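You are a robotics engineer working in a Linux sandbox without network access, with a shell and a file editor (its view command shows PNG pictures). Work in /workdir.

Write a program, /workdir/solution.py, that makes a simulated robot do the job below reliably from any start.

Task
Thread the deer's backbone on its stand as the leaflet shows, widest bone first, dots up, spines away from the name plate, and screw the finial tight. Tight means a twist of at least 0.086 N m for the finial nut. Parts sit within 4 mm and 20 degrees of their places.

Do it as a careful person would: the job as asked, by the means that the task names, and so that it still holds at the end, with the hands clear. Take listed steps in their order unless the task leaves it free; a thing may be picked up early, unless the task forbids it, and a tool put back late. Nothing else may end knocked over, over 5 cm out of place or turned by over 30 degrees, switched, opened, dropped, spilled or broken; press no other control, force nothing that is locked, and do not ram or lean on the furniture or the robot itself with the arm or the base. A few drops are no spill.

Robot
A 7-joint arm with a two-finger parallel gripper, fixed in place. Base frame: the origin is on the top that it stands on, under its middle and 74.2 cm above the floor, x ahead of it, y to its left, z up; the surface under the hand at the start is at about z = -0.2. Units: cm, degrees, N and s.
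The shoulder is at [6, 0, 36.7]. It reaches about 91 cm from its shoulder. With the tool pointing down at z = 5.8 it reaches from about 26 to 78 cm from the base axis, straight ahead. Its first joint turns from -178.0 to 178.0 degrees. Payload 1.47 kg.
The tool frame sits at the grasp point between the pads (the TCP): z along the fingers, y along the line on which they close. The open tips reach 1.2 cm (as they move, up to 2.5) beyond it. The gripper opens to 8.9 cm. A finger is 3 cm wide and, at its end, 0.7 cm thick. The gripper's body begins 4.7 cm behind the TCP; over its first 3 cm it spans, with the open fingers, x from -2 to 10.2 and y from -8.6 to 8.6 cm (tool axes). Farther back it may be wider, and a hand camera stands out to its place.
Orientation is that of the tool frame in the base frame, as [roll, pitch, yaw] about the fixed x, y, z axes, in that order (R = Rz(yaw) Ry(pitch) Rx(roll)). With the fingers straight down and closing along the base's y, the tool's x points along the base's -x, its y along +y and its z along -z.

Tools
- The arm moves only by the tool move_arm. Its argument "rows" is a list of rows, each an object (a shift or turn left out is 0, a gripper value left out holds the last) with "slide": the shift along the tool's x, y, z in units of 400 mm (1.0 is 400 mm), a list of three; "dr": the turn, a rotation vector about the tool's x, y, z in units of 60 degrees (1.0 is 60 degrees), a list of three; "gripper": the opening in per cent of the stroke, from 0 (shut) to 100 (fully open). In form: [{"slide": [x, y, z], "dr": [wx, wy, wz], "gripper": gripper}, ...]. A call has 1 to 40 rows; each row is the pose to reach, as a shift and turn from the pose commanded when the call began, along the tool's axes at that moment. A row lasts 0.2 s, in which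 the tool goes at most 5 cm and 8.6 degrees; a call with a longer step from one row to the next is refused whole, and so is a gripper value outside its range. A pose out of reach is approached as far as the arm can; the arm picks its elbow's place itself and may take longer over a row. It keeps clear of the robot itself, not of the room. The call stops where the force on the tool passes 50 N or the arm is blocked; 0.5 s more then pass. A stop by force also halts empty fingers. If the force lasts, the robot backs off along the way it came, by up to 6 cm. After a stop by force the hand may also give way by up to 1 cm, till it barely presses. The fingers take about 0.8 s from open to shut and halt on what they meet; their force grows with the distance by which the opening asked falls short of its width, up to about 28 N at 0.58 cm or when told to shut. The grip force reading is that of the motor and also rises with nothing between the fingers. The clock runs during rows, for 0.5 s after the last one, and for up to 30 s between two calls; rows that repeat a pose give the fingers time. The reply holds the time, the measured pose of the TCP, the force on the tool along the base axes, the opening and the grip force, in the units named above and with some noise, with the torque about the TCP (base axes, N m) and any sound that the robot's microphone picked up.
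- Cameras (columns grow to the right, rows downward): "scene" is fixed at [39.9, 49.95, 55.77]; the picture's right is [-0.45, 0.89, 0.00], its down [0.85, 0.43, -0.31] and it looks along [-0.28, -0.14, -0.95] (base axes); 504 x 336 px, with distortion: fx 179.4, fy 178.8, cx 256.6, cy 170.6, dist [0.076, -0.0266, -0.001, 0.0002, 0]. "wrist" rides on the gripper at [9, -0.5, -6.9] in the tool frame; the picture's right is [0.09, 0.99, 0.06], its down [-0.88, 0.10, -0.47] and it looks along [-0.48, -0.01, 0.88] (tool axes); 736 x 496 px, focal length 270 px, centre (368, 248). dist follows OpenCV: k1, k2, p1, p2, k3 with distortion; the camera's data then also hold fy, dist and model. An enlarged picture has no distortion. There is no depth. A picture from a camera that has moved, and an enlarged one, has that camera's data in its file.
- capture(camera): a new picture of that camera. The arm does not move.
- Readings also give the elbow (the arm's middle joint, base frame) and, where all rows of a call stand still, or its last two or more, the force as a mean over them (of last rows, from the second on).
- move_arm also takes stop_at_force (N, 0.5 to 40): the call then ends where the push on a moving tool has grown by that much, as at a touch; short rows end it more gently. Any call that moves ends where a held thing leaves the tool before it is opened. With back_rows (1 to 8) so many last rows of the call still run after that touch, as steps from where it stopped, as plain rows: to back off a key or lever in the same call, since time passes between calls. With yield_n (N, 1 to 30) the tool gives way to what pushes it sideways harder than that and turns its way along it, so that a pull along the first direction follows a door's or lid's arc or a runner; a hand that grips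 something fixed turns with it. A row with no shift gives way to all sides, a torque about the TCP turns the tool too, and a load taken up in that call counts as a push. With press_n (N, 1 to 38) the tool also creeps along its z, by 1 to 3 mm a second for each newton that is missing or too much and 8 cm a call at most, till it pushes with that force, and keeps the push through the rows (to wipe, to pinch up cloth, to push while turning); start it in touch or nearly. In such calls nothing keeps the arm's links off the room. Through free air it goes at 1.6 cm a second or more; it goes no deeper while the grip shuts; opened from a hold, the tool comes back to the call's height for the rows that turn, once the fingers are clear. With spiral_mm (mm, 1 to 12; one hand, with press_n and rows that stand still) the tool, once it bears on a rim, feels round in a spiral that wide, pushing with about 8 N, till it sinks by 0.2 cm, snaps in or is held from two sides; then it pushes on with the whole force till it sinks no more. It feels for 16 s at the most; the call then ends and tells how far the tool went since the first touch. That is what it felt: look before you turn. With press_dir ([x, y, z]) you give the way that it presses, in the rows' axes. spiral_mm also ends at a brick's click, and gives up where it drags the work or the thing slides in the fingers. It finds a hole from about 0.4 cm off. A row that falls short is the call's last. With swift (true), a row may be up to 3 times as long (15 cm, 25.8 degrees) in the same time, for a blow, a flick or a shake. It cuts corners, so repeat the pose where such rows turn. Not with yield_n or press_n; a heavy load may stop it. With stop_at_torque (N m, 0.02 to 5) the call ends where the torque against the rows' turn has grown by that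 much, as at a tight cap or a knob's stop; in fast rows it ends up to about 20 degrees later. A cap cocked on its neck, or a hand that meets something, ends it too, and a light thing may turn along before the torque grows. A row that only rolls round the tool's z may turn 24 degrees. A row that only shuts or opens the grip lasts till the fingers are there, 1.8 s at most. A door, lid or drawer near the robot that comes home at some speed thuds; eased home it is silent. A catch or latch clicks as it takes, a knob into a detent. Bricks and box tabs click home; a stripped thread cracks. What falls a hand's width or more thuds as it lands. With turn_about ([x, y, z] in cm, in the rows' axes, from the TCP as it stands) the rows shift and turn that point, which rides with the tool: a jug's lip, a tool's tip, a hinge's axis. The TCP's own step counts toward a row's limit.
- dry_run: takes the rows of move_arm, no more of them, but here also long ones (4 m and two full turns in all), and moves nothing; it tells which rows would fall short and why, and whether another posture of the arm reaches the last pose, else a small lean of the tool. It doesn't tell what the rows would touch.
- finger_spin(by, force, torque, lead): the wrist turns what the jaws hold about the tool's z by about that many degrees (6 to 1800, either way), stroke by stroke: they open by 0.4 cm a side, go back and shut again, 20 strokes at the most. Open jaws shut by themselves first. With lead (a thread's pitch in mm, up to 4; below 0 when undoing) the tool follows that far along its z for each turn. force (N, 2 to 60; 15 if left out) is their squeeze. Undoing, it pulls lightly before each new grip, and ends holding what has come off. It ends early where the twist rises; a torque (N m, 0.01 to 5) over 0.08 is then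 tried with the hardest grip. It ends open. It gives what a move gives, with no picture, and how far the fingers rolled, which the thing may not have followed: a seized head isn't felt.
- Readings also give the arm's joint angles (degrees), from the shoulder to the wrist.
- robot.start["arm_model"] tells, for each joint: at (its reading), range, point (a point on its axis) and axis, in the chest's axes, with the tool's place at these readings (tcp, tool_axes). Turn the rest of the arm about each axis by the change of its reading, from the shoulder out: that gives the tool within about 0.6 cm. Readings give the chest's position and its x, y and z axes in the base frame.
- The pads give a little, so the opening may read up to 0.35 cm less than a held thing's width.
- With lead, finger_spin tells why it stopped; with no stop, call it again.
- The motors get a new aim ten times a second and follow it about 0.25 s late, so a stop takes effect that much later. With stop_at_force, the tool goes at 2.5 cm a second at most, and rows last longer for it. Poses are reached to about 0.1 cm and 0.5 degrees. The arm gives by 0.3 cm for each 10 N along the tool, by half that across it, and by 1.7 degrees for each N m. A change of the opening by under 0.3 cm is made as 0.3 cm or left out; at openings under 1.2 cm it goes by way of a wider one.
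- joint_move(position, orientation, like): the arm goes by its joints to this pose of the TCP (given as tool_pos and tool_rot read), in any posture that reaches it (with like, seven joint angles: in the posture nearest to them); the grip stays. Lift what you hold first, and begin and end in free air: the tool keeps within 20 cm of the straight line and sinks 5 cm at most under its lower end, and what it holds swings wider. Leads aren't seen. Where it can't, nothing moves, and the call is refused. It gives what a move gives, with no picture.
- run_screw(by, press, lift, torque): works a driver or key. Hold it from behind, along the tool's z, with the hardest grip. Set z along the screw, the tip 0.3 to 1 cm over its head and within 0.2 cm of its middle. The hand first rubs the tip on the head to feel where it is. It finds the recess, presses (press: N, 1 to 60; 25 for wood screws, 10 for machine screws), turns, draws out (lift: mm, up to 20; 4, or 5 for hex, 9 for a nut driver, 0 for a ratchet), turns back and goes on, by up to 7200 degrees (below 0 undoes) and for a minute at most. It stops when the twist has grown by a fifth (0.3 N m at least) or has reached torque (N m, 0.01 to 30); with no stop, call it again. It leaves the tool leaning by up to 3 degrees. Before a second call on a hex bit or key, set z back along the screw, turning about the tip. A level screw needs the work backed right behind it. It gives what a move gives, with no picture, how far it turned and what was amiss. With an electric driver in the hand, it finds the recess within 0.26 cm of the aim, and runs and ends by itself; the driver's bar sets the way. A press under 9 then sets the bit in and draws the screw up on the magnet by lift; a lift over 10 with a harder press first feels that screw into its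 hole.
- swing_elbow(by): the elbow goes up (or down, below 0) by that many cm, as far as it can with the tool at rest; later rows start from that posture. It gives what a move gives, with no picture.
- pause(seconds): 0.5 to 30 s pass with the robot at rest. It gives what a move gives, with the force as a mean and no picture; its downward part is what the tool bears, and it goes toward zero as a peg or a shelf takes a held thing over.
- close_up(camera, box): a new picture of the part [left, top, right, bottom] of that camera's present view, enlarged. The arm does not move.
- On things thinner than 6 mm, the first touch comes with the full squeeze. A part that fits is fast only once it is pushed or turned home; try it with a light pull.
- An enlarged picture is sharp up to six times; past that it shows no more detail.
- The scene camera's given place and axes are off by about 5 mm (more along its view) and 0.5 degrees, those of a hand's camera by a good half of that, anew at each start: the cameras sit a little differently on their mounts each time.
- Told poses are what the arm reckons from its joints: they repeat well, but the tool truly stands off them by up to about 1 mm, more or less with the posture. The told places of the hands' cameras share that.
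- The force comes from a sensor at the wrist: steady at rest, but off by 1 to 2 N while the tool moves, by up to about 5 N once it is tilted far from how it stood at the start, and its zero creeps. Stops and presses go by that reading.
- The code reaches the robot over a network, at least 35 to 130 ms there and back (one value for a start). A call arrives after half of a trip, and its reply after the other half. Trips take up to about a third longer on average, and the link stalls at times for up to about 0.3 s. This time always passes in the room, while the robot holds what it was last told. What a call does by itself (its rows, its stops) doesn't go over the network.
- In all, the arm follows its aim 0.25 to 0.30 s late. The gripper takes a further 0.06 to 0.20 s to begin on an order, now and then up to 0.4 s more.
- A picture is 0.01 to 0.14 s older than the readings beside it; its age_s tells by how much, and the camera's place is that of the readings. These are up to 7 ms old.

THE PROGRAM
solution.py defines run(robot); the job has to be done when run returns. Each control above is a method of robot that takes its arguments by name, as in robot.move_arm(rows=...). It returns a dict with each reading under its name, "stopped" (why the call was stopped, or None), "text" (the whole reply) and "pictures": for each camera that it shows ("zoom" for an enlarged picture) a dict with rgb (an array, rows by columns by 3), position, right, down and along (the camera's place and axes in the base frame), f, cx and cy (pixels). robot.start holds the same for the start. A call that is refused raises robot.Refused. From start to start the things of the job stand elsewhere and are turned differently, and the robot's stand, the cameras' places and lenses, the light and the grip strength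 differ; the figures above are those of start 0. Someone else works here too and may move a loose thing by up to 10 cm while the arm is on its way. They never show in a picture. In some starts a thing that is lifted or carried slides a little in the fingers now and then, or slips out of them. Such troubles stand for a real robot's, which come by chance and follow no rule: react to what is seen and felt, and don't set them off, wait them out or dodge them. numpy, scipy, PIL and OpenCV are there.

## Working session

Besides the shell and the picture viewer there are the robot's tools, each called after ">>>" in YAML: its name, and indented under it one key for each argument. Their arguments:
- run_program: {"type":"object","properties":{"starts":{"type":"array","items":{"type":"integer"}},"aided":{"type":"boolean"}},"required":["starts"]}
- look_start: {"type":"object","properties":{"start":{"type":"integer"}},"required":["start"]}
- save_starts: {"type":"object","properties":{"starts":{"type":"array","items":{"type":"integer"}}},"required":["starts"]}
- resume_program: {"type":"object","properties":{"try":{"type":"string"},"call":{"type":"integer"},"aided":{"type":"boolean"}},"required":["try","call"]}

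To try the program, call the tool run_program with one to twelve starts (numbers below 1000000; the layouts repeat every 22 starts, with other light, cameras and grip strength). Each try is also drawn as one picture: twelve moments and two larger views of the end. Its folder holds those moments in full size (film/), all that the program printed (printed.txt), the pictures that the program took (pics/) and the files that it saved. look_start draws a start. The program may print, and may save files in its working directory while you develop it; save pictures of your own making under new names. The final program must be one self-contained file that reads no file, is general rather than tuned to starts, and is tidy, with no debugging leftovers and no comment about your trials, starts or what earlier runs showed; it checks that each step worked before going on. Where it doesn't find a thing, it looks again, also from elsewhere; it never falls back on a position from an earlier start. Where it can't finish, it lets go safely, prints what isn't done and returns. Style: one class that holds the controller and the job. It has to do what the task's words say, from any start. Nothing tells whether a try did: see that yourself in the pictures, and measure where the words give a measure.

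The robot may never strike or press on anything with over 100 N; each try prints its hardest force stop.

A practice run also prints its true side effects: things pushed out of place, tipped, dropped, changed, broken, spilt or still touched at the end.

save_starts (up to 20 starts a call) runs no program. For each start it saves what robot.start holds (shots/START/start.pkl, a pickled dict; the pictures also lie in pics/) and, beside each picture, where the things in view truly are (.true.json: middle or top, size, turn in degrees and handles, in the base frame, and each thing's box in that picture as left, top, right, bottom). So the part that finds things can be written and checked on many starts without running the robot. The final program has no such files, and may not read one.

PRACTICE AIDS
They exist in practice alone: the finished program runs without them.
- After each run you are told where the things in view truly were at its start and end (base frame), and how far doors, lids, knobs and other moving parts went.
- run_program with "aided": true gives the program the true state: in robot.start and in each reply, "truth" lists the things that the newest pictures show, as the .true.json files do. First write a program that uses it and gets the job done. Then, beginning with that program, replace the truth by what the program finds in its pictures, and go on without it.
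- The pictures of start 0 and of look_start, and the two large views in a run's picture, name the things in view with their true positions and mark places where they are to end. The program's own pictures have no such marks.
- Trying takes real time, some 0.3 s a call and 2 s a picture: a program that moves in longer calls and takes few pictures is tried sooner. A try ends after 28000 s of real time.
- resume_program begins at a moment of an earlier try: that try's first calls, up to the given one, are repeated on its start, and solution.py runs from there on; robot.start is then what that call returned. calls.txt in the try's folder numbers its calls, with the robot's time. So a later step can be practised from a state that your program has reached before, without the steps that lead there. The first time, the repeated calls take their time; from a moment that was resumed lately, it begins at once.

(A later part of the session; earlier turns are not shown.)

```bash
cd /workdir && sed -n 520,980p core.py
```

```text
    def eye(self, view):
        return (view.tool @ self.mount)[:3, 3]

    def project(self, view, points):
        local = apply(inv(view.tool @ self.mount), points)
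        return view.centre + view.f * local[..., :2] / np.maximum(local[..., 2:], 0.1)

    def pixels_per_cm(self, view, point):
        return view.f / apply(inv(view.tool @ self.mount), point)[2]

    def unproject(self, view, pixel, height):
        ray = (view.tool @ self.mount)[:3, :3] @ np.r_[(pixel - view.centre) / view.f, 1]
        return self.eye(view) + ray * (height - self.eye(view)[2]) / ray[2]

    def visible(self, view, points, margin=0.1):
        """Which points are in the picture and behind neither the gripper nor the robot's pedestal."""
        pixels = self.project(view, points)
        shown = ((pixels > 2) & (pixels < np.array(view.image.shape[1::-1]) - 3)).all(axis=-1)
        local = apply(inv(view.tool), points[shown])
        pad = view.opening / 2
        tip = np.sqrt(5.5 ** 2 - (pad - 0.9) ** 2) - 3
        boxes = np.array([((-1.5, pad, -2), (1.5, pad + 0.7, tip)), ((-1.5, pad, -3), (1.5, pad + 1.5, tip - 1.2)),
                          ((-1.6, min(pad, 1.5), -6), (1.6, pad + 4.5, tip - 3.8)), ((-2.6, 0, -15), (2.6, 5.5, -4.4))])
        hidden = hidden_by_box(self.eye(view), points[shown], *PEDESTAL, 0.3)
        for box, mirror in product(boxes, ((1, 1, 1), (1, -1, 1))):
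            hidden |= hidden_by_box(self.mount[:3, 3], local, *box * mirror, margin)
        shown[shown] = ~hidden
        return shown

    # ------------------------------------------------------------ fitting shapes to pictures

    def trace(self, view, part, pose, sharp):
        """A thing's visible outline at this pose: its rows, their pixels and their normals in the picture."""
        outline = outline_of(part, apply(inv(pose), self.eye(view)) / self.scale, sharp)
        outline = outline[self.visible(view, apply(pose, outline[:, :3] * self.scale))]
        pixels = self.project(view, apply(pose, outline[:, :3] * self.scale))
        ahead = self.project(view, apply(pose, (outline[:, :3] + 0.01 * outline[:, 3:6]) * self.scale)) - pixels
        return outline, pixels, ahead[:, ::-1] * (-1, 1) / (norm(ahead, axis=1)[:, None] + 1e-9)

    def match(self, view, guesses, anchor, reach, density):
        """Slides each (thing, pose) level within the reach of the anchor point; gives the best score, thing and pose."""
        bins = 16
        shrink = min(1.0, density / self.pixels_per_cm(view, anchor))
        span = int(reach * self.pixels_per_cm(view, anchor) * shrink) + 1
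        small = cv2.resize(view.image, None, fx=shrink, fy=shrink, interpolation=cv2.INTER_AREA)
        maps = np.pad(edge_maps(small, bins), ((0, 0), (span, span + 1), (span, span + 1)))
        windows = np.lib.stride_tricks.sliding_window_view(maps, (2 * span + 1,) * 2, axis=(1, 2))
        best = (0, *guesses[0])
        for part, pose in guesses:
            outline, pixels, normals = self.trace(view, part, pose, False)
            if len(outline) < 20:
                continue
            direction = np.round((heading_of(normals.T) + 180 * (outline[:, 6] < 0)) * bins / 360).astype(int) % bins
            column, row = np.round((pixels + 0.5) * shrink - 0.5).astype(int).T
            scores = windows[direction + bins * (outline[:, 6] == 0), row, column].sum(axis=0) / (len(outline) + 5)
            if scores.max() > best[0]:
                shift = (np.array(np.unravel_index(scores.argmax(), scores.shape))[::-1] - span) / shrink
                found = self.unproject(view, self.project(view, anchor) + shift, anchor[2])
                best = (scores.max(), part, frame(found - anchor) @ pose)
        return best

    def find_edges(self, view, part, pose, reach):
        """For the points of a thing's outline, the clearest edge in the picture within the reach."""
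        outline, pixels, normals = self.trace(view, part, pose, True)
        if not len(outline):
            return Record(view=view, points=outline[:, :3], pixels=pixels, normals=normals, sought=0)
        density = self.pixels_per_cm(view, apply(pose, outline[:, :3].mean(axis=0) * self.scale))
        steps = np.linspace(-1, 1, 25) * max(3, reach * density)
        smooth = cv2.GaussianBlur((view.image / 255) ** 2.2, (0, 0), max(0.8, steps[-1] / 14))
        light = sample(smooth, pixels[:, None] + steps[:, None] * normals[:, None])
        slope = np.gradient(light, axis=1)
        size = norm(slope, axis=2) * (slope.sum(axis=2) * outline[:, 6:] <= 0)
        before, here, after = size[:, :-2], size[:, 1:-1], size[:, 2:]
        merit = here * (here >= before) * (here >= after) * np.exp(-0.7 * (steps[1:-1] / steps[-1]) ** 2)
        merit /= (light[:, 1:-1].mean(axis=2) + 0.001) ** 0.77
        best = np.arange(len(merit)), merit.argmax(axis=1)
        between = (after - before)[best] / np.maximum(2 * (2 * here - before - after)[best], 1e-9)
        pixels = pixels + normals * (steps[1:-1][best[1]] + np.clip(between, -0.5, 0.5) * steps[13])[:, None]
        clear = merit[best] > 0.011
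        return Record(view=view, points=outline[clear, :3], pixels=pixels[clear], normals=normals[clear] / density,
                      sought=len(outline))

    def misfit(self, edges, pose):
        """How many cm each found edge lies off the outline at this pose."""
        return ((self.project(edges.view, apply(pose, edges.points * self.scale)) - edges.pixels) * edges.normals).sum(axis=1)

    def refine(self, view, part, pose, free, reaches=(0.25, 0.15, 0.08)):
        """Fits the free coordinates of a pose to the picture; also gives the share of the outline that is met."""
        def moved(values):
            change = np.zeros(6)
            change[list(free)] = values
            return pose @ frame(change[:3], 20 * change[3:])

        for reach in reaches:
            edges = self.find_edges(view, part, pose, reach)
            pose = moved(least_squares(lambda values: np.r_[self.misfit(edges, moved(values)), 0.02 * values],
                                       np.zeros(len(free)), loss="cauchy", f_scale=reach / 5, max_nfev=25).x)
        edges = self.find_edges(view, part, pose, 1.5 * reaches[-1])
        return pose, (abs(self.misfit(edges, pose)) < reaches[-1] / 2.5).sum() / max(30, edges.sought)

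    # ------------------------------------------------------------ finding things

    def top_of(self, part):
        return apply(part.pose, (0, 0, HEIGHT[part.kind] * self.scale))

    def middle_of(self, part):
        return apply(part.pose, (0, 0, HEIGHT[part.kind] * self.scale / 2))

    def resting(self, part, roll):
        """The part's pose on a level surface when it is rolled about its x by so many degrees."""
        pose = frame(turn=(roll, 0, 0))
        return raised(pose, -apply(pose, solid_of(part.kind, part.rank))[:, 2].min() * self.scale)

    def guesses(self, view, kind, point, lies):
        """Things of this kind in the direction of the point: every turn of each (roll, height of the middle)."""
        found = []
        for roll, height in lies:
            middle = self.unproject(view, self.project(view, point), self.table + height * self.scale)
            yaws = {"bone": range(0, 360, 8), "stand": range(0, 180, 4)}.get(kind, range(0, 360, 15 if roll else 360))
            for rank, yaw in product((0, 2, 4, 5) if kind == "bone" else (0,), yaws):
                pose = frame(middle, (0, 0, yaw)) @ frame(turn=(roll, 0, 0)) @ frame((0, 0, -HEIGHT[kind] * self.scale / 2))
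                if kind == "nut" or apply(inv(pose), self.eye(view))[2] > 0.3 * norm(self.eye(view) - middle):
                    found.append((Record(kind=kind, rank=rank, load=self.stand.load if self.stand else 0), pose))
        return found

    def inspect(self, kind, point, reach=1.8):
        """Looks closely for a thing of this kind with its middle in the direction of the point; gives it, or None."""
        view = self.close_view(point, RADIUS[kind] + reach + 0.2)
        if view is None:
            return None
        upright = [(0, foot + HEIGHT[kind] / 2) for foot in ((PEG_SEAT, 0) if kind == "disc" else (0,))]
        turning = (YAW,) * (kind in ("bone", "stand"))
        tries = [(upright, (X, Y, Z) + turning)]
        if self.calibrated and kind != "stand":
            tries += [(lies, (X, Y, Z, ROLL, PITCH) + turning) for lies in (upright, *FALLEN[kind])]
        best = None
        for lies, free in tries:
            guesses = self.guesses(view, kind, point, lies)
            if guesses and (kind == "nut" or not best or best.quality < 0.78):
                _, part, pose = self.match(view, guesses, point, reach, {"bone": 7, "stand": 4}.get(kind, 12))
                reaches = (0.6, 0.4, 0.25) if kind == "stand" else (0.25, 0.25, 0.15, 0.08)
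                part.pose, part.quality = self.refine(view, part, pose, free, reaches)
                part.view = view
                if part.quality > 0.6 and self.describe(part) and (not best or part.quality > best.quality + 0.05):
                    best = part
        return best

    def describe(self, part):
        """Works out how a fitted thing lies and what it rests on; tells whether that is plausible."""
        view, kind = part.view, part.kind
        foot = part.pose[2, 3] if kind == "stand" else apply(part.pose, solid_of(kind, part.rank) * self.scale)[:, 2].min()
        part.on_peg = kind == "disc" and tilt_of(part.pose) < 8 and foot > self.table + 1.2
        part.excess = foot - self.table - PEG_SEAT * self.scale * part.on_peg
        doubt = (0.02 if self.calibrated and kind != "stand" else 0.14) * (self.eye(view)[2] - self.table)
        if abs(part.excess) > doubt and not (self.calibrated and 0 < part.excess < 4):
            return False
        if kind == "nut" and sees_underside(apply(inv(part.pose), self.eye(view))):
            if not self.shows_hole(view, part.pose):
                return False
            part.quality += 0.3
        if kind == "bone":
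            widths = [(Record(kind=kind, rank=rank), part.pose) for rank in range(BONES)]
            part.rank = self.match(view, widths, self.top_of(part), 0.05, 10)[1].rank
            if not self.shows_dots(view, part.pose):
                part.pose = part.pose @ frame((0, 0, HEIGHT[kind] * self.scale), (0, 180, 0))
        elif part.on_peg:
            turns = [(Record(kind="board"), part.pose @ frame(turn=(0, 0, yaw))) for yaw in range(0, 180, 2)]
            part.pose[:3, :3] = self.match(view, turns, self.top_of(part), 0.3, 12)[2][:3, :3]
        elif tilt_of(part.pose) > 5:
            part.pose = part.pose @ frame(turn=(0, 0, heading_of(part.pose[2, :2]) - (90 if kind == "nut" else 22.5)))
        part.roll = 0 if kind == "disc" else 90 * round(tilt_of(part.pose) / 90)
        if abs(part.excess) <= doubt:
            top = max(self.top_of(part), part.pose[:3, 3], key=lambda point: point[2])
            part.pose = frame(self.unproject(view, self.project(view, top), top[2] - part.excess) - top) @ part.pose
        return True

    def shows_dots(self, view, pose):
        """Whether a bone's wings are coloured on the face that is taken for its top; hidden wings are trusted."""
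        wings = np.array([(2.1, -0.25, 1.27), (-2.1, -0.25, 1.27)])
        sight = apply(inv(pose), self.eye(view)) / self.scale - wings
        points = apply(pose, np.array([wings, [(1, 0, 1.9), (-1, 0, 1.9)]]) * self.scale)
        shown = self.visible(view, points).all(axis=0) & (norm((wings + sight * 0.63 / sight[:, 2:])[:, :2], axis=1) > 1.8)
        wing, face = np.log(sample(cv2.GaussianBlur(view.image, (0, 0), 1.5), self.project(view, points)) + 6)
        return not shown.any() or np.ptp(wing - face, axis=1)[shown].max() > 0.3

    def shows_hole(self, view, pose):
        """Whether the nut's hole is where this pose puts it; by its outline alone the nut is much the same either way up."""
        rings = np.array([circle((0, 0, 0), radius, 16)[:, :3] for radius in (0.15, 0.35)]) * self.scale
        inside, around = sample(view.image.mean(axis=2), self.project(view, apply(pose, rings)))
        return (inside < 0.9 * around).mean() > 0.7

    def spot(self):
        """Maps the table from where the camera is; gives (kind, point) for all that looks like a thing of the kit."""
        view = self.wide_view()
        logs = np.log(cv2.GaussianBlur(view.image, (0, 0), 0.8) + 4)
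        red, yellow, light = logs[..., 0] - logs[..., 1], logs[..., 0] - logs[..., 2], logs.mean(axis=2)
        lit = light > np.percentile(light, 25)
        plain = lit & (red < np.percentile(red[lit], 5) + 0.08)
        golden = yellow > 0.68
        mat = (red < np.median(red[plain]) + 0.14) & (yellow < np.median(yellow[plain]) + 0.4)
        near = cv2.GaussianBlur(np.float32(mat), (0, 0), 20) + 1e-3
        level = (cv2.GaussianBlur(light * mat, (0, 0), 20) + 1e-3 * np.median(light[plain])) / near
        pale = ~mat & ~golden & (light > level - 0.05)
        printed = cv2.blur(np.float32(abs(light - cv2.medianBlur(light, 5)) > 0.03), (25, 25)) > 0.04
        masks = np.float32(np.dstack([mat, golden, pale, pale & printed]))

        def on_ground(height):
            points = np.dstack([GROUND, np.full(GROUND.shape[:2], height)])
            shown = self.visible(view, points, 0.5)
            return shown, *np.moveaxis(sample(masks, self.project(view, points)) * shown[..., None], 2, 0)

        shown, mat, _, _, paper = on_ground(self.table)
        self.mat |= cv2.morphologyEx(np.uint8(mat > 0.5), cv2.MORPH_OPEN, np.ones((7, 7))) > 0
        self.paper |= paper > 0.5
        below = shown & (norm(GROUND - self.eye(view)[:2], axis=2) < 1.2 * self.eye(view)[2])
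        self.bare[below] = mat[below] > 0.5
        self.find_leaflet()
        self.find_walls()
        height = self.table + 1.8
        shown, mat, golden, pale, _ = on_ground(height)
        dark = shown - mat - golden - pale

        def amid_mat(inner, outer, share):
            return np.minimum(1, ring_mean(mat, inner, outer) / share)

        scores = {"bone": ring_mean(pale, 0, 1.3) * (1 - ring_mean(pale, 3.5, 5)) * amid_mat(3.5, 6, 0.4),
                  "stand": ring_mean(shown - mat, 0, 4.5) * amid_mat(8.5, 11, 0.55) * (1 - ring_mean(golden, 3, 5)),
                  "disc": ring_mean(dark, 0.7, 1.3) * (1 - ring_mean(dark, 2.2, 3)) * amid_mat(3, 6, 0.25),
                  "nut": ring_mean(golden, 0, 0.9) * (1 - 2 * ring_mean(golden, 2.2, 3.5)) * amid_mat(2.2, 3.5, 0.5)}
        most = {"bone": BONES + 2, "stand": 2, "disc": BONES + 2, "nut": 3}
        return [(kind, np.r_[place, height]) for kind, score in scores.items()
                for place in peaks(np.float32(score), 0.6 if kind == "stand" else 0.4, max(3, RADIUS[kind]), most[kind])]

    def find_leaflet(self):
        """Finds the middle of the leaflet's lower edge: print behind it, bare mat before it and beside it."""
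        mat, paper = (np.float32(mask[::4, ::4]) for mask in (self.mat, self.paper & ~self.mat))
        offsets = np.stack(np.meshgrid(np.arange(-30, 31), np.arange(-30, 31)), axis=-1) * 4 * CELL
        best = 1.1
        for yaw in range(0, 360, 3):
            along, behind = abs(offsets @ toward(yaw)), offsets @ toward(yaw + 90)
            sheet, before, beside = (np.float32(zone) / zone.sum() for zone in (
                (along < 20) & (behind > 0) & (behind < 8), (along < 20) & (behind < 0) & (behind > -3),
                (along > 22) & (along < 27) & (behind > 0) & (behind < 6)))
            score = cv2.filter2D(paper, -1, sheet) + cv2.filter2D(mat, -1, 0.7 * before + 0.5 * beside - sheet)
            if score.max() > best:
                best = score.max()
                place = GROUND[::4, ::4][np.unravel_index(score.argmax(), score.shape)]
                self.leaflet = frame((*place, self.table), (0, 0, yaw))

    def find_walls(self):
        """Reckons with a wall behind every edge of the mat that has been seen, except on the side that the leaflet faces."""
        edges = ConvexHull(np.vstack([GROUND[self.mat], circle((*SHOULDER, 0), 24, 12)[:, :2]])).equations
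        if self.leaflet is not None:
            edges = edges[edges[:, :2] @ self.leaflet[:2, 1] > -0.5]
        self.walls = edges - (0, 0, 2)

    def take_stock(self):
        """Adds the things that are still lacking and can be seen from here."""
        for kind, point in [each for each in self.spot() if self.lacks(each[0])]:
            known = self.loose + [self.stand] * bool(self.stand)
            if any(norm(each.pose[:2, 3] - point[:2]) < 2.6 for each in known) or kind == "stand" and self.stand:
                continue
            if norm(point[:2] - self.eye(self.lens)[:2]) > 1.1 * self.eye(self.lens)[2]:
                continue
            if self.calibrated and self.leaflet is not None:
                across, behind, _ = apply(inv(self.leaflet), point)
                if behind > 1 and abs(across) < 22 + behind / 2:
                    continue
            part = self.inspect(kind, point)
            if part is None or any(apart(each.pose, part.pose) < 2 for each in known):
                continue
            if any(apart(each.pose, part.pose) < 3 and part.quality < min(0.75, each.quality + 0.03) for each in self.dismissed):
                continue
            if kind == "bone" and not self.calibrated:
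                drop = self.eye(part.view)[2] - self.top_of(part)[2]
                self.scale *= drop / (drop - part.excess)
            if kind == "stand":
                self.stand = part
            else:
                self.loose.append(part)

    def survey(self, satisfied, near):
        """Looks down from one place over the table after another till satisfied; tells whether it is."""
        posts = [(SHOULDER + reach * toward(heading), heading + swivel, lean)
                 for heading in range(-105, 106, 15)
                 for reach, swivel, lean in ((33, 70, 20), (33, -70, 20), (42, 0, 20), (56, 0, 30))]
        wanted = 1 / (1 + (norm(GROUND[::8, ::8] - near, axis=2) / 40) ** 2)
        wanted *= norm(GROUND[::8, ::8] - SHOULDER, axis=2) < 90
        for _ in range(14):
            if satisfied():
                break
            table = cv2.convexHull(np.float32(GROUND[self.mat]))
            inside = np.array([[cv2.pointPolygonTest(table, tuple(place), True) > -4 for place in row]
                               for row in GROUND[::8, ::8]])

            def covered(post):
                offsets = GROUND[::8, ::8] - post[0]
                return (norm(offsets, axis=2) < 40) & (abs(offsets @ toward(post[1]) - post[2] + 15) < 24)

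            posts.sort(key=lambda post: -(wanted * inside)[covered(post)].sum())
            for index, (place, heading, lean) in enumerate(posts):
                if cv2.pointPolygonTest(table, tuple(place), True) > 14 and self.visit(hand_frame((*place, 35), heading, lean)):
                    wanted[covered(posts.pop(index))] *= 0.15
                    self.take_stock()
                    break
        return satisfied()

    def parts(self, kind, rank=0):
        return [part for part in self.loose if (part.kind, part.rank) == (kind, rank)]

    def lacks(self, kind):
        """Whether a thing of this kind is still to be found."""
        if kind == "stand":
            return not self.stand
        return any(len(self.parts(*each)) < self.wanted.count(each) for each in self.wanted if each[0] == kind)

    def forget(self, part):
        self.loose = [each for each in self.loose if each is not part]

    def review(self, part):
        """Looks at a known part from here; gives the sighting that replaces it, or None if it isn't there."""
        self.forget(part)
        self.read(self.robot.pause(seconds=0.5))
        seen = self.inspect(part.kind, self.middle_of(part))
        if seen and part.kind == "bone":
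            tips = apply(seen.pose, [wing(part.rank, side, 1)[3] * self.scale for side in (1, -1)])
            seen.rank = seen.rank if self.visible(seen.view, tips).any() else part.rank
        (self.loose if seen else self.dismissed).append(seen or part)
        return seen

    def find(self, kind, rank):
        """The surest and handiest loose part of this kind, searched for if none is known."""
        def known():
            return bool(self.parts(kind, rank))

        if not known():
            near = self.tool[:2, 3]
            surplus = [part for part in self.loose
                       if len(self.parts(part.kind, part.rank)) > self.wanted.count((part.kind, part.rank))]
            self.grip(STROKE)
            self.glide(raised(self.aim, max(0, 14 - self.tool[2, 3])))
            for part in surplus:
                self.forget(part)
            if not self.survey(known, near):
                self.dismissed = []
                if not self.survey(known, near):
                    raise RuntimeError("it was not found")
        return min(self.parts(kind, rank),
                   key=lambda part: abs(norm(part.pose[:2, 3] - SHOULDER) - 48) + 500 * max(0, 0.75 - part.quality))

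    def looking_pose(self, point, heading, lean, distance, off_axis=20, aside=0):
        """A tool pose from which the camera sees the point so many degrees off the fingers' direction."""
        sight = self.mount[:3, 3] + (-distance * toward(off_axis)[1], aside, distance * toward(off_axis)[0])
        return hand_frame(point, heading, lean) @ frame(-sight)

    def calibrate(self):
        """Finds the camera's true mount, the kit's scale and the table's height from views round a bone."""
        def awkwardness(part):
            return abs(norm(part.pose[:2, 3] - SHOULDER) - 45) + 2 * max(0, 20 - apart(part.pose, self.stand.pose))

        for bone in sorted((part for part in self.loose if part.kind == "bone"), key=awkwardness):
            out = heading_of(bone.pose[:2, 3] - SHOULDER)
            sightings = []
            for swivel, *sight in ((0, 25, 30, 25), (130, 0, 17, 30), (70, 25, 16, 5), (10, -10, 17, 25, 7),
                                   (10, -10, 17, 25, -7), (-20, 30, 16, 30), (-75, 0, 24, 10), (-130, 15, 16, 30)):
                if self.visit(self.looking_pose(self.top_of(bone), out + swivel, *sight)):
                    self.read(self.robot.pause(seconds=0.5))
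                    sightings.append(self.inspect("bone", self.middle_of(bone)))
            sightings = [each for each in sightings if each]
            if len(sightings) >= 5 and self.adjust(sightings):
                return
        raise RuntimeError("the hand camera could not be calibrated")

    def adjust(self, sightings):
        """Fits mount, scale and one bone pose to all sightings of a bone; keeps them if they agree."""
        before = self.mount, self.scale
        bone = sightings[-1]

        def adopt(values):
            self.mount = self.told_mount @ frame(values[:3], values[3:6])
            self.scale = before[1] * (1 + values[6] / 10)
            return bone.pose @ frame(values[7:10], (0, 0, values[10]))

        def misfit(values):
            pose = adopt(values)
            return np.concatenate([self.misfit(each, pose) for each in edges] + [0.01 * values])

        edges = [self.find_edges(each.view, each, each.pose, 0.15) for each in sightings]
        values = least_squares(misfit, np.zeros(11), loss="soft_l1", f_scale=0.05).x
        for reach in (0.12, 0.06):
            pose = adopt(values)
            edges = [self.find_edges(each.view, each, pose, reach) for each in sightings]
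            values = least_squares(misfit, values, loss="cauchy", f_scale=reach / 4).x
        pose = adopt(values)
        if any((abs(self.misfit(each, pose)) < 0.04).sum() < 0.6 * each.sought for each in edges):
            self.mount, self.scale = before
            return False
        rise = pose[2, 3] - self.resting(bone, bone.roll)[2, 3] - self.table
        self.table, self.calibrated = self.table + rise, True
        for part in self.loose + [self.stand]:
            pose = self.match(part.view, [(part, raised(part.pose, rise))], self.top_of(part), 1.5, 8)[2]
            part.pose = self.refine(part.view, part, pose, (X, Y))[0]
        self.pegs = [part.pose[:2, 3] for part in self.loose if part.on_peg]
        return True

    # ------------------------------------------------------------ the stand

    def on_rod(self, height):
        """The pose of a part whose underside is on the rod at this nominal height."""
        return raised(self.stand.pose, height * self.scale)

    def sees_name_plate(self):
        """Whether the side that is taken for the stand's front bears the brass plate."""
        def face(columns):
            return apply(self.stand.pose, np.array([[(x, -5, z) for x in columns] for z in (0.6, 0.8, 1.2, 1.4)]) * self.scale)

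        seen = self.inspect("stand", self.middle_of(self.stand)) or self.inspect("stand", self.middle_of(self.stand), 11)
        if seen is None:
            return False
        self.adopt_stand(seen.pose)
        logs = np.log(cv2.GaussianBlur(seen.view.image, (0, 0), 1) + 6)
        plate, rim = (np.median(sample(logs[..., 0] - logs[..., 2], self.project(seen.view, face(columns))))
                      for columns in (np.linspace(-3.8, 3.8, 30), (-5.8, -5.4, -5, 5, 5.4, 5.8)))
        return plate - rim > 0.25

    def adopt_stand(self, pose):
        """Takes over a pose of the stand's symmetric base, keeping its front where it was."""
        flipped = pose[:3, 1] @ self.stand.pose[:3, 1] < 0
        self.stand.pose = pose @ frame(turn=(0, 0, 180 * flipped))

    def find_front(self):
        """Turns the stand's frame so that its y points away from the name plate."""
        if self.stand.pose[:2, 1] @ (self.stand.pose[:2, 3] - SHOULDER) < 0:
            self.stand.pose = self.stand.pose @ frame(turn=(0, 0, 180))
        for (swivel, lean, distance), _ in product(((0, 0, 37), (40, -10, 40), (-40, -10, 40), (0, 5, 48)), range(2)):
            heading = heading_of(-self.stand.pose[:2, 1]) + swivel
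            if self.visit(self.looking_pose(self.top_of(self.stand), heading, lean, distance, 32)) and self.sees_name_plate():
                return
            self.stand.pose = self.stand.pose @ frame(turn=(0, 0, 180))
        raise RuntimeError("the name plate was not found")

    def rod_view_pose(self, side, ahead=5.0):
        """A tool pose over the stand from which the rod's tip shows beside whatever is held."""
        above = self.on_rod(ROD_TIP)[:3, 3] + (0, 0, 7.5)
        return hand_frame(above, heading_of(-self.stand.pose[:2, 1])) @ frame((-ahead, side, 0))

    def check_stand(self):
        """Goes over the stand and measures its base, wherever it has been moved to; tells whether it could."""
        for side in (4.5, -4.5, 4.5):
            if self.travel(self.rod_view_pose(side)):
                before, middle = self.stand.pose, self.middle_of(self.stand)
                seen = self.inspect("stand", middle) or self.inspect("stand", middle, 11)
                if seen:
                    self.adopt_stand(raised(seen.pose, (before - seen.pose)[2, 3]))
                    if apart(before, seen.pose) < 0.8:
                        return True
            if not self.feels_held():
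                break
        return False
```

```bash
cd /workdir && sed -n 980,1432p core.py
```

```text
    def locate_rod(self):
        """Measures the rod's tip from two sides; tells whether it could."""
        tip, sightings = Record(kind="tip", load=self.stand.load), []
        anchor = self.on_rod(ROD_TIP - 0.7)[:3, 3]
        for side, ahead in ROD_VIEWS:
            goal = self.rod_view_pose(side, ahead)
            if apart(goal, self.tool) > 1 and not self.glide(goal):
                return False
            view = self.close_view(anchor, 2)
            pose = self.match(view, [(tip, self.stand.pose)], anchor, 0.45, 40)[2]
            pose, quality = self.refine(view, tip, pose, (X, Y), (0.1, 0.06, 0.04))
            ray = self.eye(view) - anchor
            if quality > 0.45:
                sightings.append(Record(side=side, foot=pose[:3, 3], ray=ray / ray[2]))
                if any(self.cross(other, sightings[-1]) for other in sightings if other.side * side < 0):
                    return True
        return False

    def cross(self, first, second):
        """Puts the stand where two lines of sight to its rod meet; tells whether they do."""
        gap, spread = second.foot - first.foot, second.ray - first.ray
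        rise = -gap @ spread / (spread @ spread)
        if norm(gap + rise * spread) > 0.2 or abs(first.foot[2] + rise - self.table) > 0.5:
            return False
        self.stand_heights.append(first.foot[2] + rise)
        rise = np.median(self.stand_heights) - first.foot[2]
        self.stand.pose[:3, 3] = (first.foot + second.foot + rise * (first.ray + second.ray)) / 2
        return True

    # ------------------------------------------------------------ picking up

    def grips_on(self, part, leans):
        """The ways to take an upright part, each with the tool's place in the part's frame; the plainest comes first."""
        scale, grips = self.scale, []

        def offer(place, width, spare, cost=0):
            grips.append(Record(place=place, width=width, opening=min(width + spare, STROKE), cost=cost + lean / 12))

        def centred(y, heading, floor, rise):
            return corner_frame((0, y, floor), heading, lean, np.mean(finger_span(lean, rise - floor)))

        for lean in leans:
            if part.kind == "bone":
                heights = np.linspace(0.6, 1.8, 9)
                arch, end = np.where(heights < 1.4, 3.05, 2.75) * scale, spine_end(part.rank) * scale
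                back, front = finger_span(lean, heights * scale - 0.3)
                offer(corner_frame((0, 0, 0.3), -90, lean, max(arch + front)), 0.39 * scale, 1.8)
                offer(corner_frame((0, 0, 0.3), 90, lean, -max(arch - back)), 0.39 * scale, 4, 0.5)
                for heading in (52, 70, 90, 110, 128, -52, -70, -90, -110, -128) * (lean > 15):
                    offer(centred(0, heading, 1.33 * scale, 1.75 * scale), 3.3 * scale, 0.8, 3)
                for heading in (0, 180):
                    offer(centred((end - 1.65 * scale) / 2, heading, 0.2, 1.2), end + 1.65 * scale, 1.2, 1)
                continue
            if part.kind == "nut":
                place, width, spare = centred(0, 0, 0.2 if lean else 0.35, 0.9), 2.5 * scale, 1.4
            else:
                place, width, spare = centred(0, 22.5, -0.3 - 0.01 * lean if part.on_peg else 0.04, 0.25), 3 * scale, 0.9
            offer(place, width, spare)
            if 0 < lean < 20:
                offer(place @ frame(turn=(0, 0, 180)), width, spare, 6)
        return grips

    def rolling_grip(self, part, lean, turn):
        """A grip from the side of the part's y, whose fingers clear the table when it lies upright or with its y up."""
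        grip = self.grips_on(part, (lean,))[0]
        if part.kind == "nut":
            behind = 2 * FINGER_HALF_WIDTH * toward(lean)[0] - RADIUS["nut"] * self.scale + 0.19
            grip.place = corner_frame((0, 0, 0.15 if part.roll == 180 else -0.2), -90, lean, behind)
        grip.place = grip.place @ frame(turn=(0, 0, turn))
        return grip

    def shifting_grips(self, part):
        """Grips that serve only to move a part, as it lies, to a handier place."""
        if part.roll == 90:
            return [self.rolling_grip(part, *choice) for choice in ((85, 0), (85, 180), (72, 0))]
        return self.grips_on(part, LEANS)[0 if part.roll else 1:]

    def next_grips(self, part):
        """The grips for threading a part or, if it has fallen over, for rolling it back."""
        if part.roll:
            choices = [(60, 0), (56, 0)] + [(30, 180), (34, 180)] * (part.kind == "nut")
            return [self.rolling_grip(part, *choice) for choice in choices]
        return self.grips_on(part, LEANS[:-1]) if part.kind == "disc" else self.grips_on(part, (0,))[:1]

    def ways_to(self, part, grips):
        """The ways to reach the part with these grips, from every side that its shape allows."""
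        step = 360 if part.kind == "bone" or part.roll == 90 else 45 if part.on_peg else 15
        for grip in grips * (part.roll == 180):
            grip.place = frame((0, 0, HEIGHT[part.kind] * self.scale), (0, 180, 0)) @ grip.place
        return self.reachable(part, [part.pose @ frame(turn=(0, 0, yaw)) for yaw in range(0, 360, step)], grips)

    def reachable(self, part, poses, grips):
        """The ways for the hand to come to these grips on the part at these poses, from above or aslant; the easiest first."""
        ways = []
        for grip, pose in product(grips, poses):
            if ways and grip.cost > min(way.cost for way in ways) + 1:
                continue
            goal = pose @ grip.place
            corners = apply(goal, [(x, y * grip.width / 2, FINGER_TIP) for x in (-1.5, 1.5) for y in (-1, 1)])
            low = self.posture(goal) if corners[:, 2].min() > self.table - 0.25 and goal[2, 2] < -0.4 else None
            for slant in (0, 11)[:0 if low is None else 1 if part.on_peg or tilt_of(goal) > 160 else 2]:
                entry = np.r_[-slant * goal[:2, 2], 5]
                high = self.posture_like(frame(entry) @ goal, low)
                gap = 0 if high is None else min(self.clearance(each, grip.opening, part) for each in np.linspace(low, high, 3))
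                if gap > 0.6:
                    strain = max(0, abs(low[6]) - 150) + max(0, 45 - low[3], low[3] - 160) + abs(high - self.angles).max() / 13
                    cost = grip.cost + strain / 15 + slant / 4 + 8 * abs(goal[2, 1]) + 4 * (1 + goal[2, 2]) + 2 * max(0, 2.5 - gap)
                    ways.append(Record(pose=pose, grip=grip, entry=entry, angles=high, cost=cost))
                    break
        return sorted(ways, key=lambda way: way.cost)

    @staticmethod
    def along(way, share):
        """The tool's pose on a way, from the grip (0) to the entry (1)."""
        return frame(share * way.entry) @ way.pose @ way.grip.place

    def approach(self, ways):
        """Travels to the entry of the first of the ways that there is a route to; gives that way, or None."""
        for way in islice(ways, 4):
            if not self.held:
                self.grip(way.grip.opening)
            elif self.opening < 0.1:
                break
            if self.travel(self.along(way, 1), way.angles):
                return way
        return None

    def pick(self, part, ways):
        """Takes the part in one of these ways after a last look; tells whether it is held."""
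        way = self.approach(ways)
        seen = way and self.review(part)
        if not seen or (seen.rank, seen.roll) != (part.rank, part.roll):
            return False
        symmetry = {"bone": 360, "disc": 45 if seen.on_peg else 1, "nut": 1}[part.kind]
        turns = round(turn_of(inv(seen.pose) @ way.pose)[2] / symmetry)
        change = inv(way.pose) @ seen.pose @ frame(turn=(0, 0, turns * symmetry))
        ways = self.reachable(seen, [way.pose @ change], [way.grip])
        return bool(ways) and norm(turn_of(change)) < 20 and apart(self.along(ways[0], 1), self.tool) < 2 and self.lift(seen, ways[0])

    def closings(self, part, grip):
        """The openings to try in turn. Felt crumples, and clamps its peg, unless it is only just pinched."""
        if part.kind != "disc":
            return [0]
        firm = grip.width * np.cos(np.radians(22.5)) - FELT_SQUEEZE
        return firm + FELT_SQUEEZE * np.array((0, -1) if part.on_peg else (2.5, 1.2, 0, -1))

    def lift(self, part, way):
        """Goes in along the way, grips the part and comes out again; tells whether the part came along."""
        goal = self.along(way, 0)
        self.glide(self.along(way, 0.5))
        self.glide(goal, 0.4, stop_at_force=5)
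        for closing in self.closings(part, way.grip):
            if self.tool[2, 3] > goal[2, 3] + 0.2:
                break
            self.grip(closing)
            self.held, part.grip, part.in_hand = part, way.grip, inv(self.tool) @ way.pose
            if self.feels_held():
                self.glide(self.along(way, 0.28), 0.25)
                self.glide(self.along(way, 1), 1.2)
                if self.measure_held() if part.kind == "disc" else self.feels_held():
                    self.forget(part)
                    return True
                if self.feels_held():
                    self.glide(goal, 0.4, stop_at_force=3)
            self.let_go()
        self.glide(self.along(way, 1))
        return False

    def feels_held(self):
        return self.opening > 0.1 and -0.6 < self.opening - self.held.grip.width < 0.3

    def let_go(self):
        self.grip(max(self.held.grip.opening, self.opening + 1))
        self.held = None

    def measure_held(self):
        """Measures how the part sits in the fingers; tells whether it could."""
        part = self.held
        if not self.feels_held():
            return False
        view = self.close_view(apply(self.tool @ part.in_hand, (0, 0, HEIGHT[part.kind] / 2)), 3.2)
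        last = view.tool @ part.in_hand
        free = (X, Y, Z, ROLL, PITCH, YAW)[:5 + (part.kind == "bone")]
        fits = [self.refine(view, part, last, free, (0.15, 0.08, 0.05))]
        if fits[0][1] < 0.75:
            slid = self.match(view, [(part, last)], apply(last, (0, 0, HEIGHT[part.kind])), 1.0, 12)[2]
            fits.append(self.refine(view, part, slid, free, (0.25, 0.15, 0.08, 0.05)))
        pose, quality = max(fits, key=lambda fit: fit[1])
        if quality < 0.6 or part.kind == "bone" and not self.shows_dots(view, pose):
            return False
        part.in_hand = inv(view.tool) @ pose
        return True

    def set_down(self, roll):
        """Puts the held part on a bare patch of mat with this roll, turned so that it is easy to take again.

        From the tipping roll it falls upright by itself; the camera then keeps the hand a little off the table."""
        part, tipping = self.held, roll == TIPPING_ROLL

        def lying(way):
            return Record(kind=part.kind, rank=part.rank, quality=part.quality, pose=way.pose, roll=roll, on_peg=False)

        room = cv2.distanceTransform(np.uint8(self.bare), cv2.DIST_L2, 5) * CELL
        detour = abs(norm(GROUND - SHOULDER, axis=2) - 48) / 6 + norm(GROUND - self.tool[:2, 3], axis=2) / 25
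        foot = self.table + 0.4 * part.on_peg + 2.8 * tipping
        for place in peaks(np.float32(20 + np.minimum(room, 12) - detour) * (room > RADIUS[part.kind] + 1.5), 0, 6, 10):
            poses = [frame((*place, foot), (0, 0, yaw)) @ self.resting(part, roll) for yaw in range(0, 360, 20)]
            way = self.approach(way for way in self.reachable(part, poses, [part.grip])
                                if tipping or self.ways_to(lying(way), self.next_grips(lying(way))[:2]))
            if self.opening < 0.1:
                return self.let_go()
            if way:
                self.glide(self.along(way, 0), 0.25, stop_at_force=3)
                self.let_go()
                self.loose += [] if tipping else [lying(way)]
                return self.glide(self.along(way, 1))
        raise RuntimeError("there is no room to put it down")

    def fetch(self, kind, rank):
        """Gets a part of this kind into the hand in a grip fit for threading; first rights or shifts it if need be."""
        if self.held and not self.measure_held():
            self.set_down(0)
        failures = 0
        for _ in range(16):
            if self.held:
                return
            part = self.find(kind, rank)
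            ways = self.ways_to(part, self.next_grips(part)) if failures % 5 < 4 or kind == "disc" else []
            shifting = not ways
            if shifting:
                ways = self.ways_to(part, self.shifting_grips(part))
            failures += 1
            if not ways:
                heading = heading_of(part.pose[:2, 3] - SHOULDER) + 137 * failures
                if any(self.visit(self.looking_pose(self.middle_of(part), heading, 10, far)) for far in (18, 26, 36)):
                    self.review(part)
            elif self.pick(part, ways[failures // 4 % len(ways):]):
                failures, self.bumped = 0, False
                if shifting:
                    self.set_down(part.roll)
                elif part.roll:
                    self.set_down(TIPPING_ROLL if (kind, part.roll) == ("bone", 180) else part.roll - 90)
        if not self.held:
            raise RuntimeError("it could not be picked up")

    # ------------------------------------------------------------ threading

    def threading_pose(self, height):
        """The tool pose that puts the held part's underside on the rod at this nominal height."""
        pose = self.on_rod(height)
        if self.held.kind != "bone":
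            pose = pose @ frame(turn=(0, 0, 180 - heading_of(inv(self.held.in_hand)[:2, 1])))
        return pose @ inv(self.held.in_hand)

    def lowest_height(self, seat):
        """How far down the held part can be led before the rod meets the hand, or the fingers the stack."""
        lengths = np.arange(0, ROD_TIP, 0.1)
        rod = apply(self.held.in_hand, np.outer(lengths, (0, 0, self.scale)))
        x, back = rod[:, 0], -rod[:, 2]
        body = (back > 3.9) & (x < 2.65 + 0.125 * (back - 4.5))
        bracket = back > 10.7 - 0.65 * (x - 3.4)
        camera = norm((rod - apply(self.mount, (0, 0, -1.2)))[:, ::2], axis=1) < 2.5
        room = lengths[np.argmax(body | bracket | camera)]
        tips = apply(inv(self.held.in_hand), [(side * FINGER_HALF_WIDTH, 0, FINGER_TIP) for side in (1, -1)])
        return max(ROD_TIP - room, seat + 0.15 + max(0, 0.1 - tips[:, 2].min() / self.scale))

    def line_up(self):
        """Brings the held part just over the rod's tip; tells whether it is there."""
        if not (self.check_stand() and self.locate_rod() and self.measure_held()):
            return False
        self.glide(self.threading_pose(ROD_TIP + 3))
        for _ in range(3):
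            before = self.held.in_hand
            self.glide(self.threading_pose(ROD_TIP + 0.5))
            if not self.measure_held():
                return False
            if norm((self.held.in_hand - before)[:3, 3]) < 0.1:
                break
        return self.glide(self.threading_pose(ROD_TIP + 0.3))

    def withdraw(self):
        """Lifts the hand straight up till it is clear of the rod."""
        self.glide(raised(self.aim, max(0, self.on_rod(ROD_TIP)[2, 3] + 5.5 - self.tool[2, 3])), 1.5)

    def held_height(self):
        return (inv(self.stand.pose) @ self.tool @ self.held.in_hand)[2, 3] / self.scale

    def held_offset(self):
        return apart(self.tool @ self.held.in_hand, self.stand.pose)

    def circle_down(self, pose, radius, depth):
        """Goes twice round the pose while sinking by the depth; tells whether nothing stopped it."""
        turns = [frame((*radius * toward(50 * index), -depth * index / 16)) @ pose for index in range(16)]
        return self.follow(turns + [raised(pose, -depth)], stop_at_force=6)

    def lead_bone(self, seat):
        """Leads the held bone down the rod as far as the hand can; tells whether it got past the rod's shoulder."""
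        heights = np.r_[np.arange(ROD_TIP + 0.15, ROD_SHOULDER + 0.2, -0.13), ROD_SHOULDER + np.arange(0.15, -0.4, -0.05)]
        if not self.follow([self.threading_pose(height) for height in heights], stop_at_force=3):
            if self.held_height() > ROD_SHOULDER + 0.3:
                return False
            self.circle_down(self.threading_pose(self.held_height()), 0.07, 0.35)
        went = self.glide(self.threading_pose(ROD_SHOULDER - 0.8), 0.1, stop_at_force=4)
        if not went and self.held_height() > ROD_SHOULDER - 0.55:
            return False
        self.glide(self.threading_pose(self.lowest_height(seat)), 0.4, stop_at_force=5)
        return True

    def lead_disc(self):
        """Works the held disc over the rod's shoulder, from where it slides down by itself."""
        if not self.glide(self.threading_pose(ROD_SHOULDER + 0.1), 0.2, stop_at_force=4):
            return False
        self.circle_down(self.threading_pose(ROD_SHOULDER), 0.08, 0.4)
        self.glide(self.threading_pose(ROD_SHOULDER - 0.8), 0.15, stop_at_force=4)
        return True

    def shake_down(self, part, release):
        """Nudges a part that may be hanging on the rod where it was let go."""
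        if self.travel(raised(release, self.on_rod(ROD_TIP)[2, 3] + 5.5 - release[2, 3])):
            self.glide(release, 0.4, stop_at_force=3)
            self.grip(part.grip.width + 0.1)
            self.circle_down(self.aim, 0.2, -0.8)
            self.grip(part.grip.opening + 0.5)
            self.withdraw()

    def is_seated(self, part, seat):
        """Looks from one side after another whether the part lies on the rod at the seat's height."""
        part.pose, votes = self.on_rod(seat), []
        for side, ahead in ROD_VIEWS:
            if sum(votes) < 2 and self.travel(self.rod_view_pose(side, ahead)):
                votes.append(self.shows_on_stack(self.close_view(self.top_of(part), 4), part))
        return sum(votes) >= 2

    def shows_on_stack(self, view, part):
        """Whether the part's outline is at its pose in the picture, round a dark face for felt and a pale one for bone."""
        pose = self.match(view, [(part, part.pose)], self.top_of(part), 0.4, 14)[2]
        pose, quality = self.refine(view, part, pose, (X, Y, YAW)[:2 + (part.kind == "bone")], (0.15, 0.12, 0.08))
        face = apply(pose, circle((0, 0, HEIGHT[part.kind]), 1.05, 24)[None, :, :3] * self.scale)
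        pale = np.median(sample(view.image, self.project(view, face))) > 0.6 * np.percentile(view.image.mean(axis=2), 99)
        return quality > 0.55 and apart(pose, part.pose) < 0.35 and (part.kind == "nut" or pale == (part.kind == "bone"))

    def add(self, kind, rank):
        """Puts the next bone or disc on the stack."""
        seat = COLLAR_TOP + self.stand.load
        for _ in range(8):
            self.fetch(kind, rank)
            if not (self.line_up() and (self.lead_bone(seat) if kind == "bone" else self.lead_disc())):
                if self.feels_held() or self.held_offset() > 1:
                    self.withdraw()
                    continue
            part, release = self.held, self.threading_pose(min(self.held_height(), ROD_SHOULDER))
            self.let_go()
            self.withdraw()
            if not self.is_seated(part, seat):
                self.shake_down(part, release)
                if not self.is_seated(part, seat):
                    continue
            self.stand.load += HEIGHT[kind]
            return
        raise RuntimeError("it would not go on the rod")

    # ------------------------------------------------------------ the finial

    def start_finial(self):
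        """Sets the held nut over the stud, down to where its thread begins; tells whether it is there, between the fingers."""
        nut = self.held
        if self.line_up():
            self.glide(self.threading_pose(ROD_SHOULDER + 0.3), 0.05, stop_at_force=3)
            if self.feels_held() and self.held_height() > THREAD_START + 0.25:
                self.follow([self.aim], press_n=8, spiral_mm=3)
            if self.feels_held() and self.held_height() < THREAD_START + 0.25 and self.held_offset() < 0.4:
                return True
        dropped_on_stud = not self.feels_held() and self.held_offset() < 1
        self.withdraw()
        if not (dropped_on_stud and self.is_seated(nut, THREAD_START)):
            return False
        self.grip(nut.grip.opening)
        return self.glide(self.threading_pose(ROD_TIP + 3)) and self.glide(self.threading_pose(THREAD_START), 0.4, stop_at_force=4)

    def spin(self, way):
        """Turns the nut on (1) or off (-1) till something stops it; gives the turns made and the reason."""
        turns = 0
        for _ in range(6):
            reply = self.read(self.robot.finger_spin(by=way * 1800, force=15, lead=way * THREAD_LEAD_MM,
                                                     torque=TWIST_NM if way > 0 else 2 * TWIST_NM))
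            turns += abs(reply["fingers rolled"]) / 360
            if reply["stopped"]:
                break
        self.aim = self.tool
        return turns, str(reply["stopped"])

    def tighten(self):
        """Spins the nut down and lets it go; tells whether it got tight. One that jams early is taken off again."""
        nut, height = self.held, self.held_height()
        if abs(nut.in_hand[0, 3]) > 0.15 or tilt_of(nut.in_hand) < 178:
            self.grip(nut.grip.opening)
            nut.in_hand = frame((0, nut.in_hand[1, 3], 0)) @ inv(nut.grip.place)
            self.glide(self.threading_pose(height), 0.2)
        turns, reason = self.spin(1)
        tight = "torque asked" in reason and turns > 2
        if not tight:
            self.spin(-1)
        if not self.feels_held():
            self.held = None
        self.withdraw()
        return tight

    def screw_finial(self):
        for _ in range(6):
            self.fetch("nut", 0)
            nut = self.held
            if self.start_finial() and self.tighten() and self.is_seated(nut, COLLAR_TOP + self.stand.load):
                return
        raise RuntimeError("it could not be screwed tight")

    # ------------------------------------------------------------ the job

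    def prepare(self):
        self.glide(raised(self.tool, max(0, 35 - self.tool[2, 3])))
        self.take_stock()
        self.survey(lambda: not any(map(self.lacks, HEIGHT)), self.stand.pose[:2, 3] if self.stand else self.tool[:2, 3])
        if not self.stand:
            raise RuntimeError("the stand was not found")
        self.calibrate()
        self.find_front()

    def retire(self):
        """Leaves whatever is still held on the rod, if it is there, or else on the table, and lifts the hand clear."""
        if self.held and self.held_offset() < 0.4 and self.held_height() < ROD_TIP - 0.3:
            self.let_go()
        self.glide(raised(self.aim, max(0, 26 - self.tool[2, 3])), 1.5, stop_at_force=8)
        if self.held:
            self.set_down(self.held.roll)
        self.glide(raised(self.aim, max(0, 33 - self.tool[2, 3])))

    def run(self):
        try:
            self.prepare()
            while len(self.wanted) > 1:
                self.add(*self.wanted[0])
                del self.wanted[0]
            self.screw_finial()
            print("The backbone is threaded and the finial is tight.")
        except (RuntimeError, self.robot.Refused) as trouble:
            left = [{"bone": f"bone {rank + 1}", "disc": "a felt disc", "nut": "the finial"}[kind] for kind, rank in self.wanted]
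            print(f"Stopped at {left[0]}: {trouble}. Not put on: {', '.join(left)}.")
        with suppress(RuntimeError, self.robot.Refused):
            self.retire()


def run(robot):
    BackboneJob(robot).run()
```

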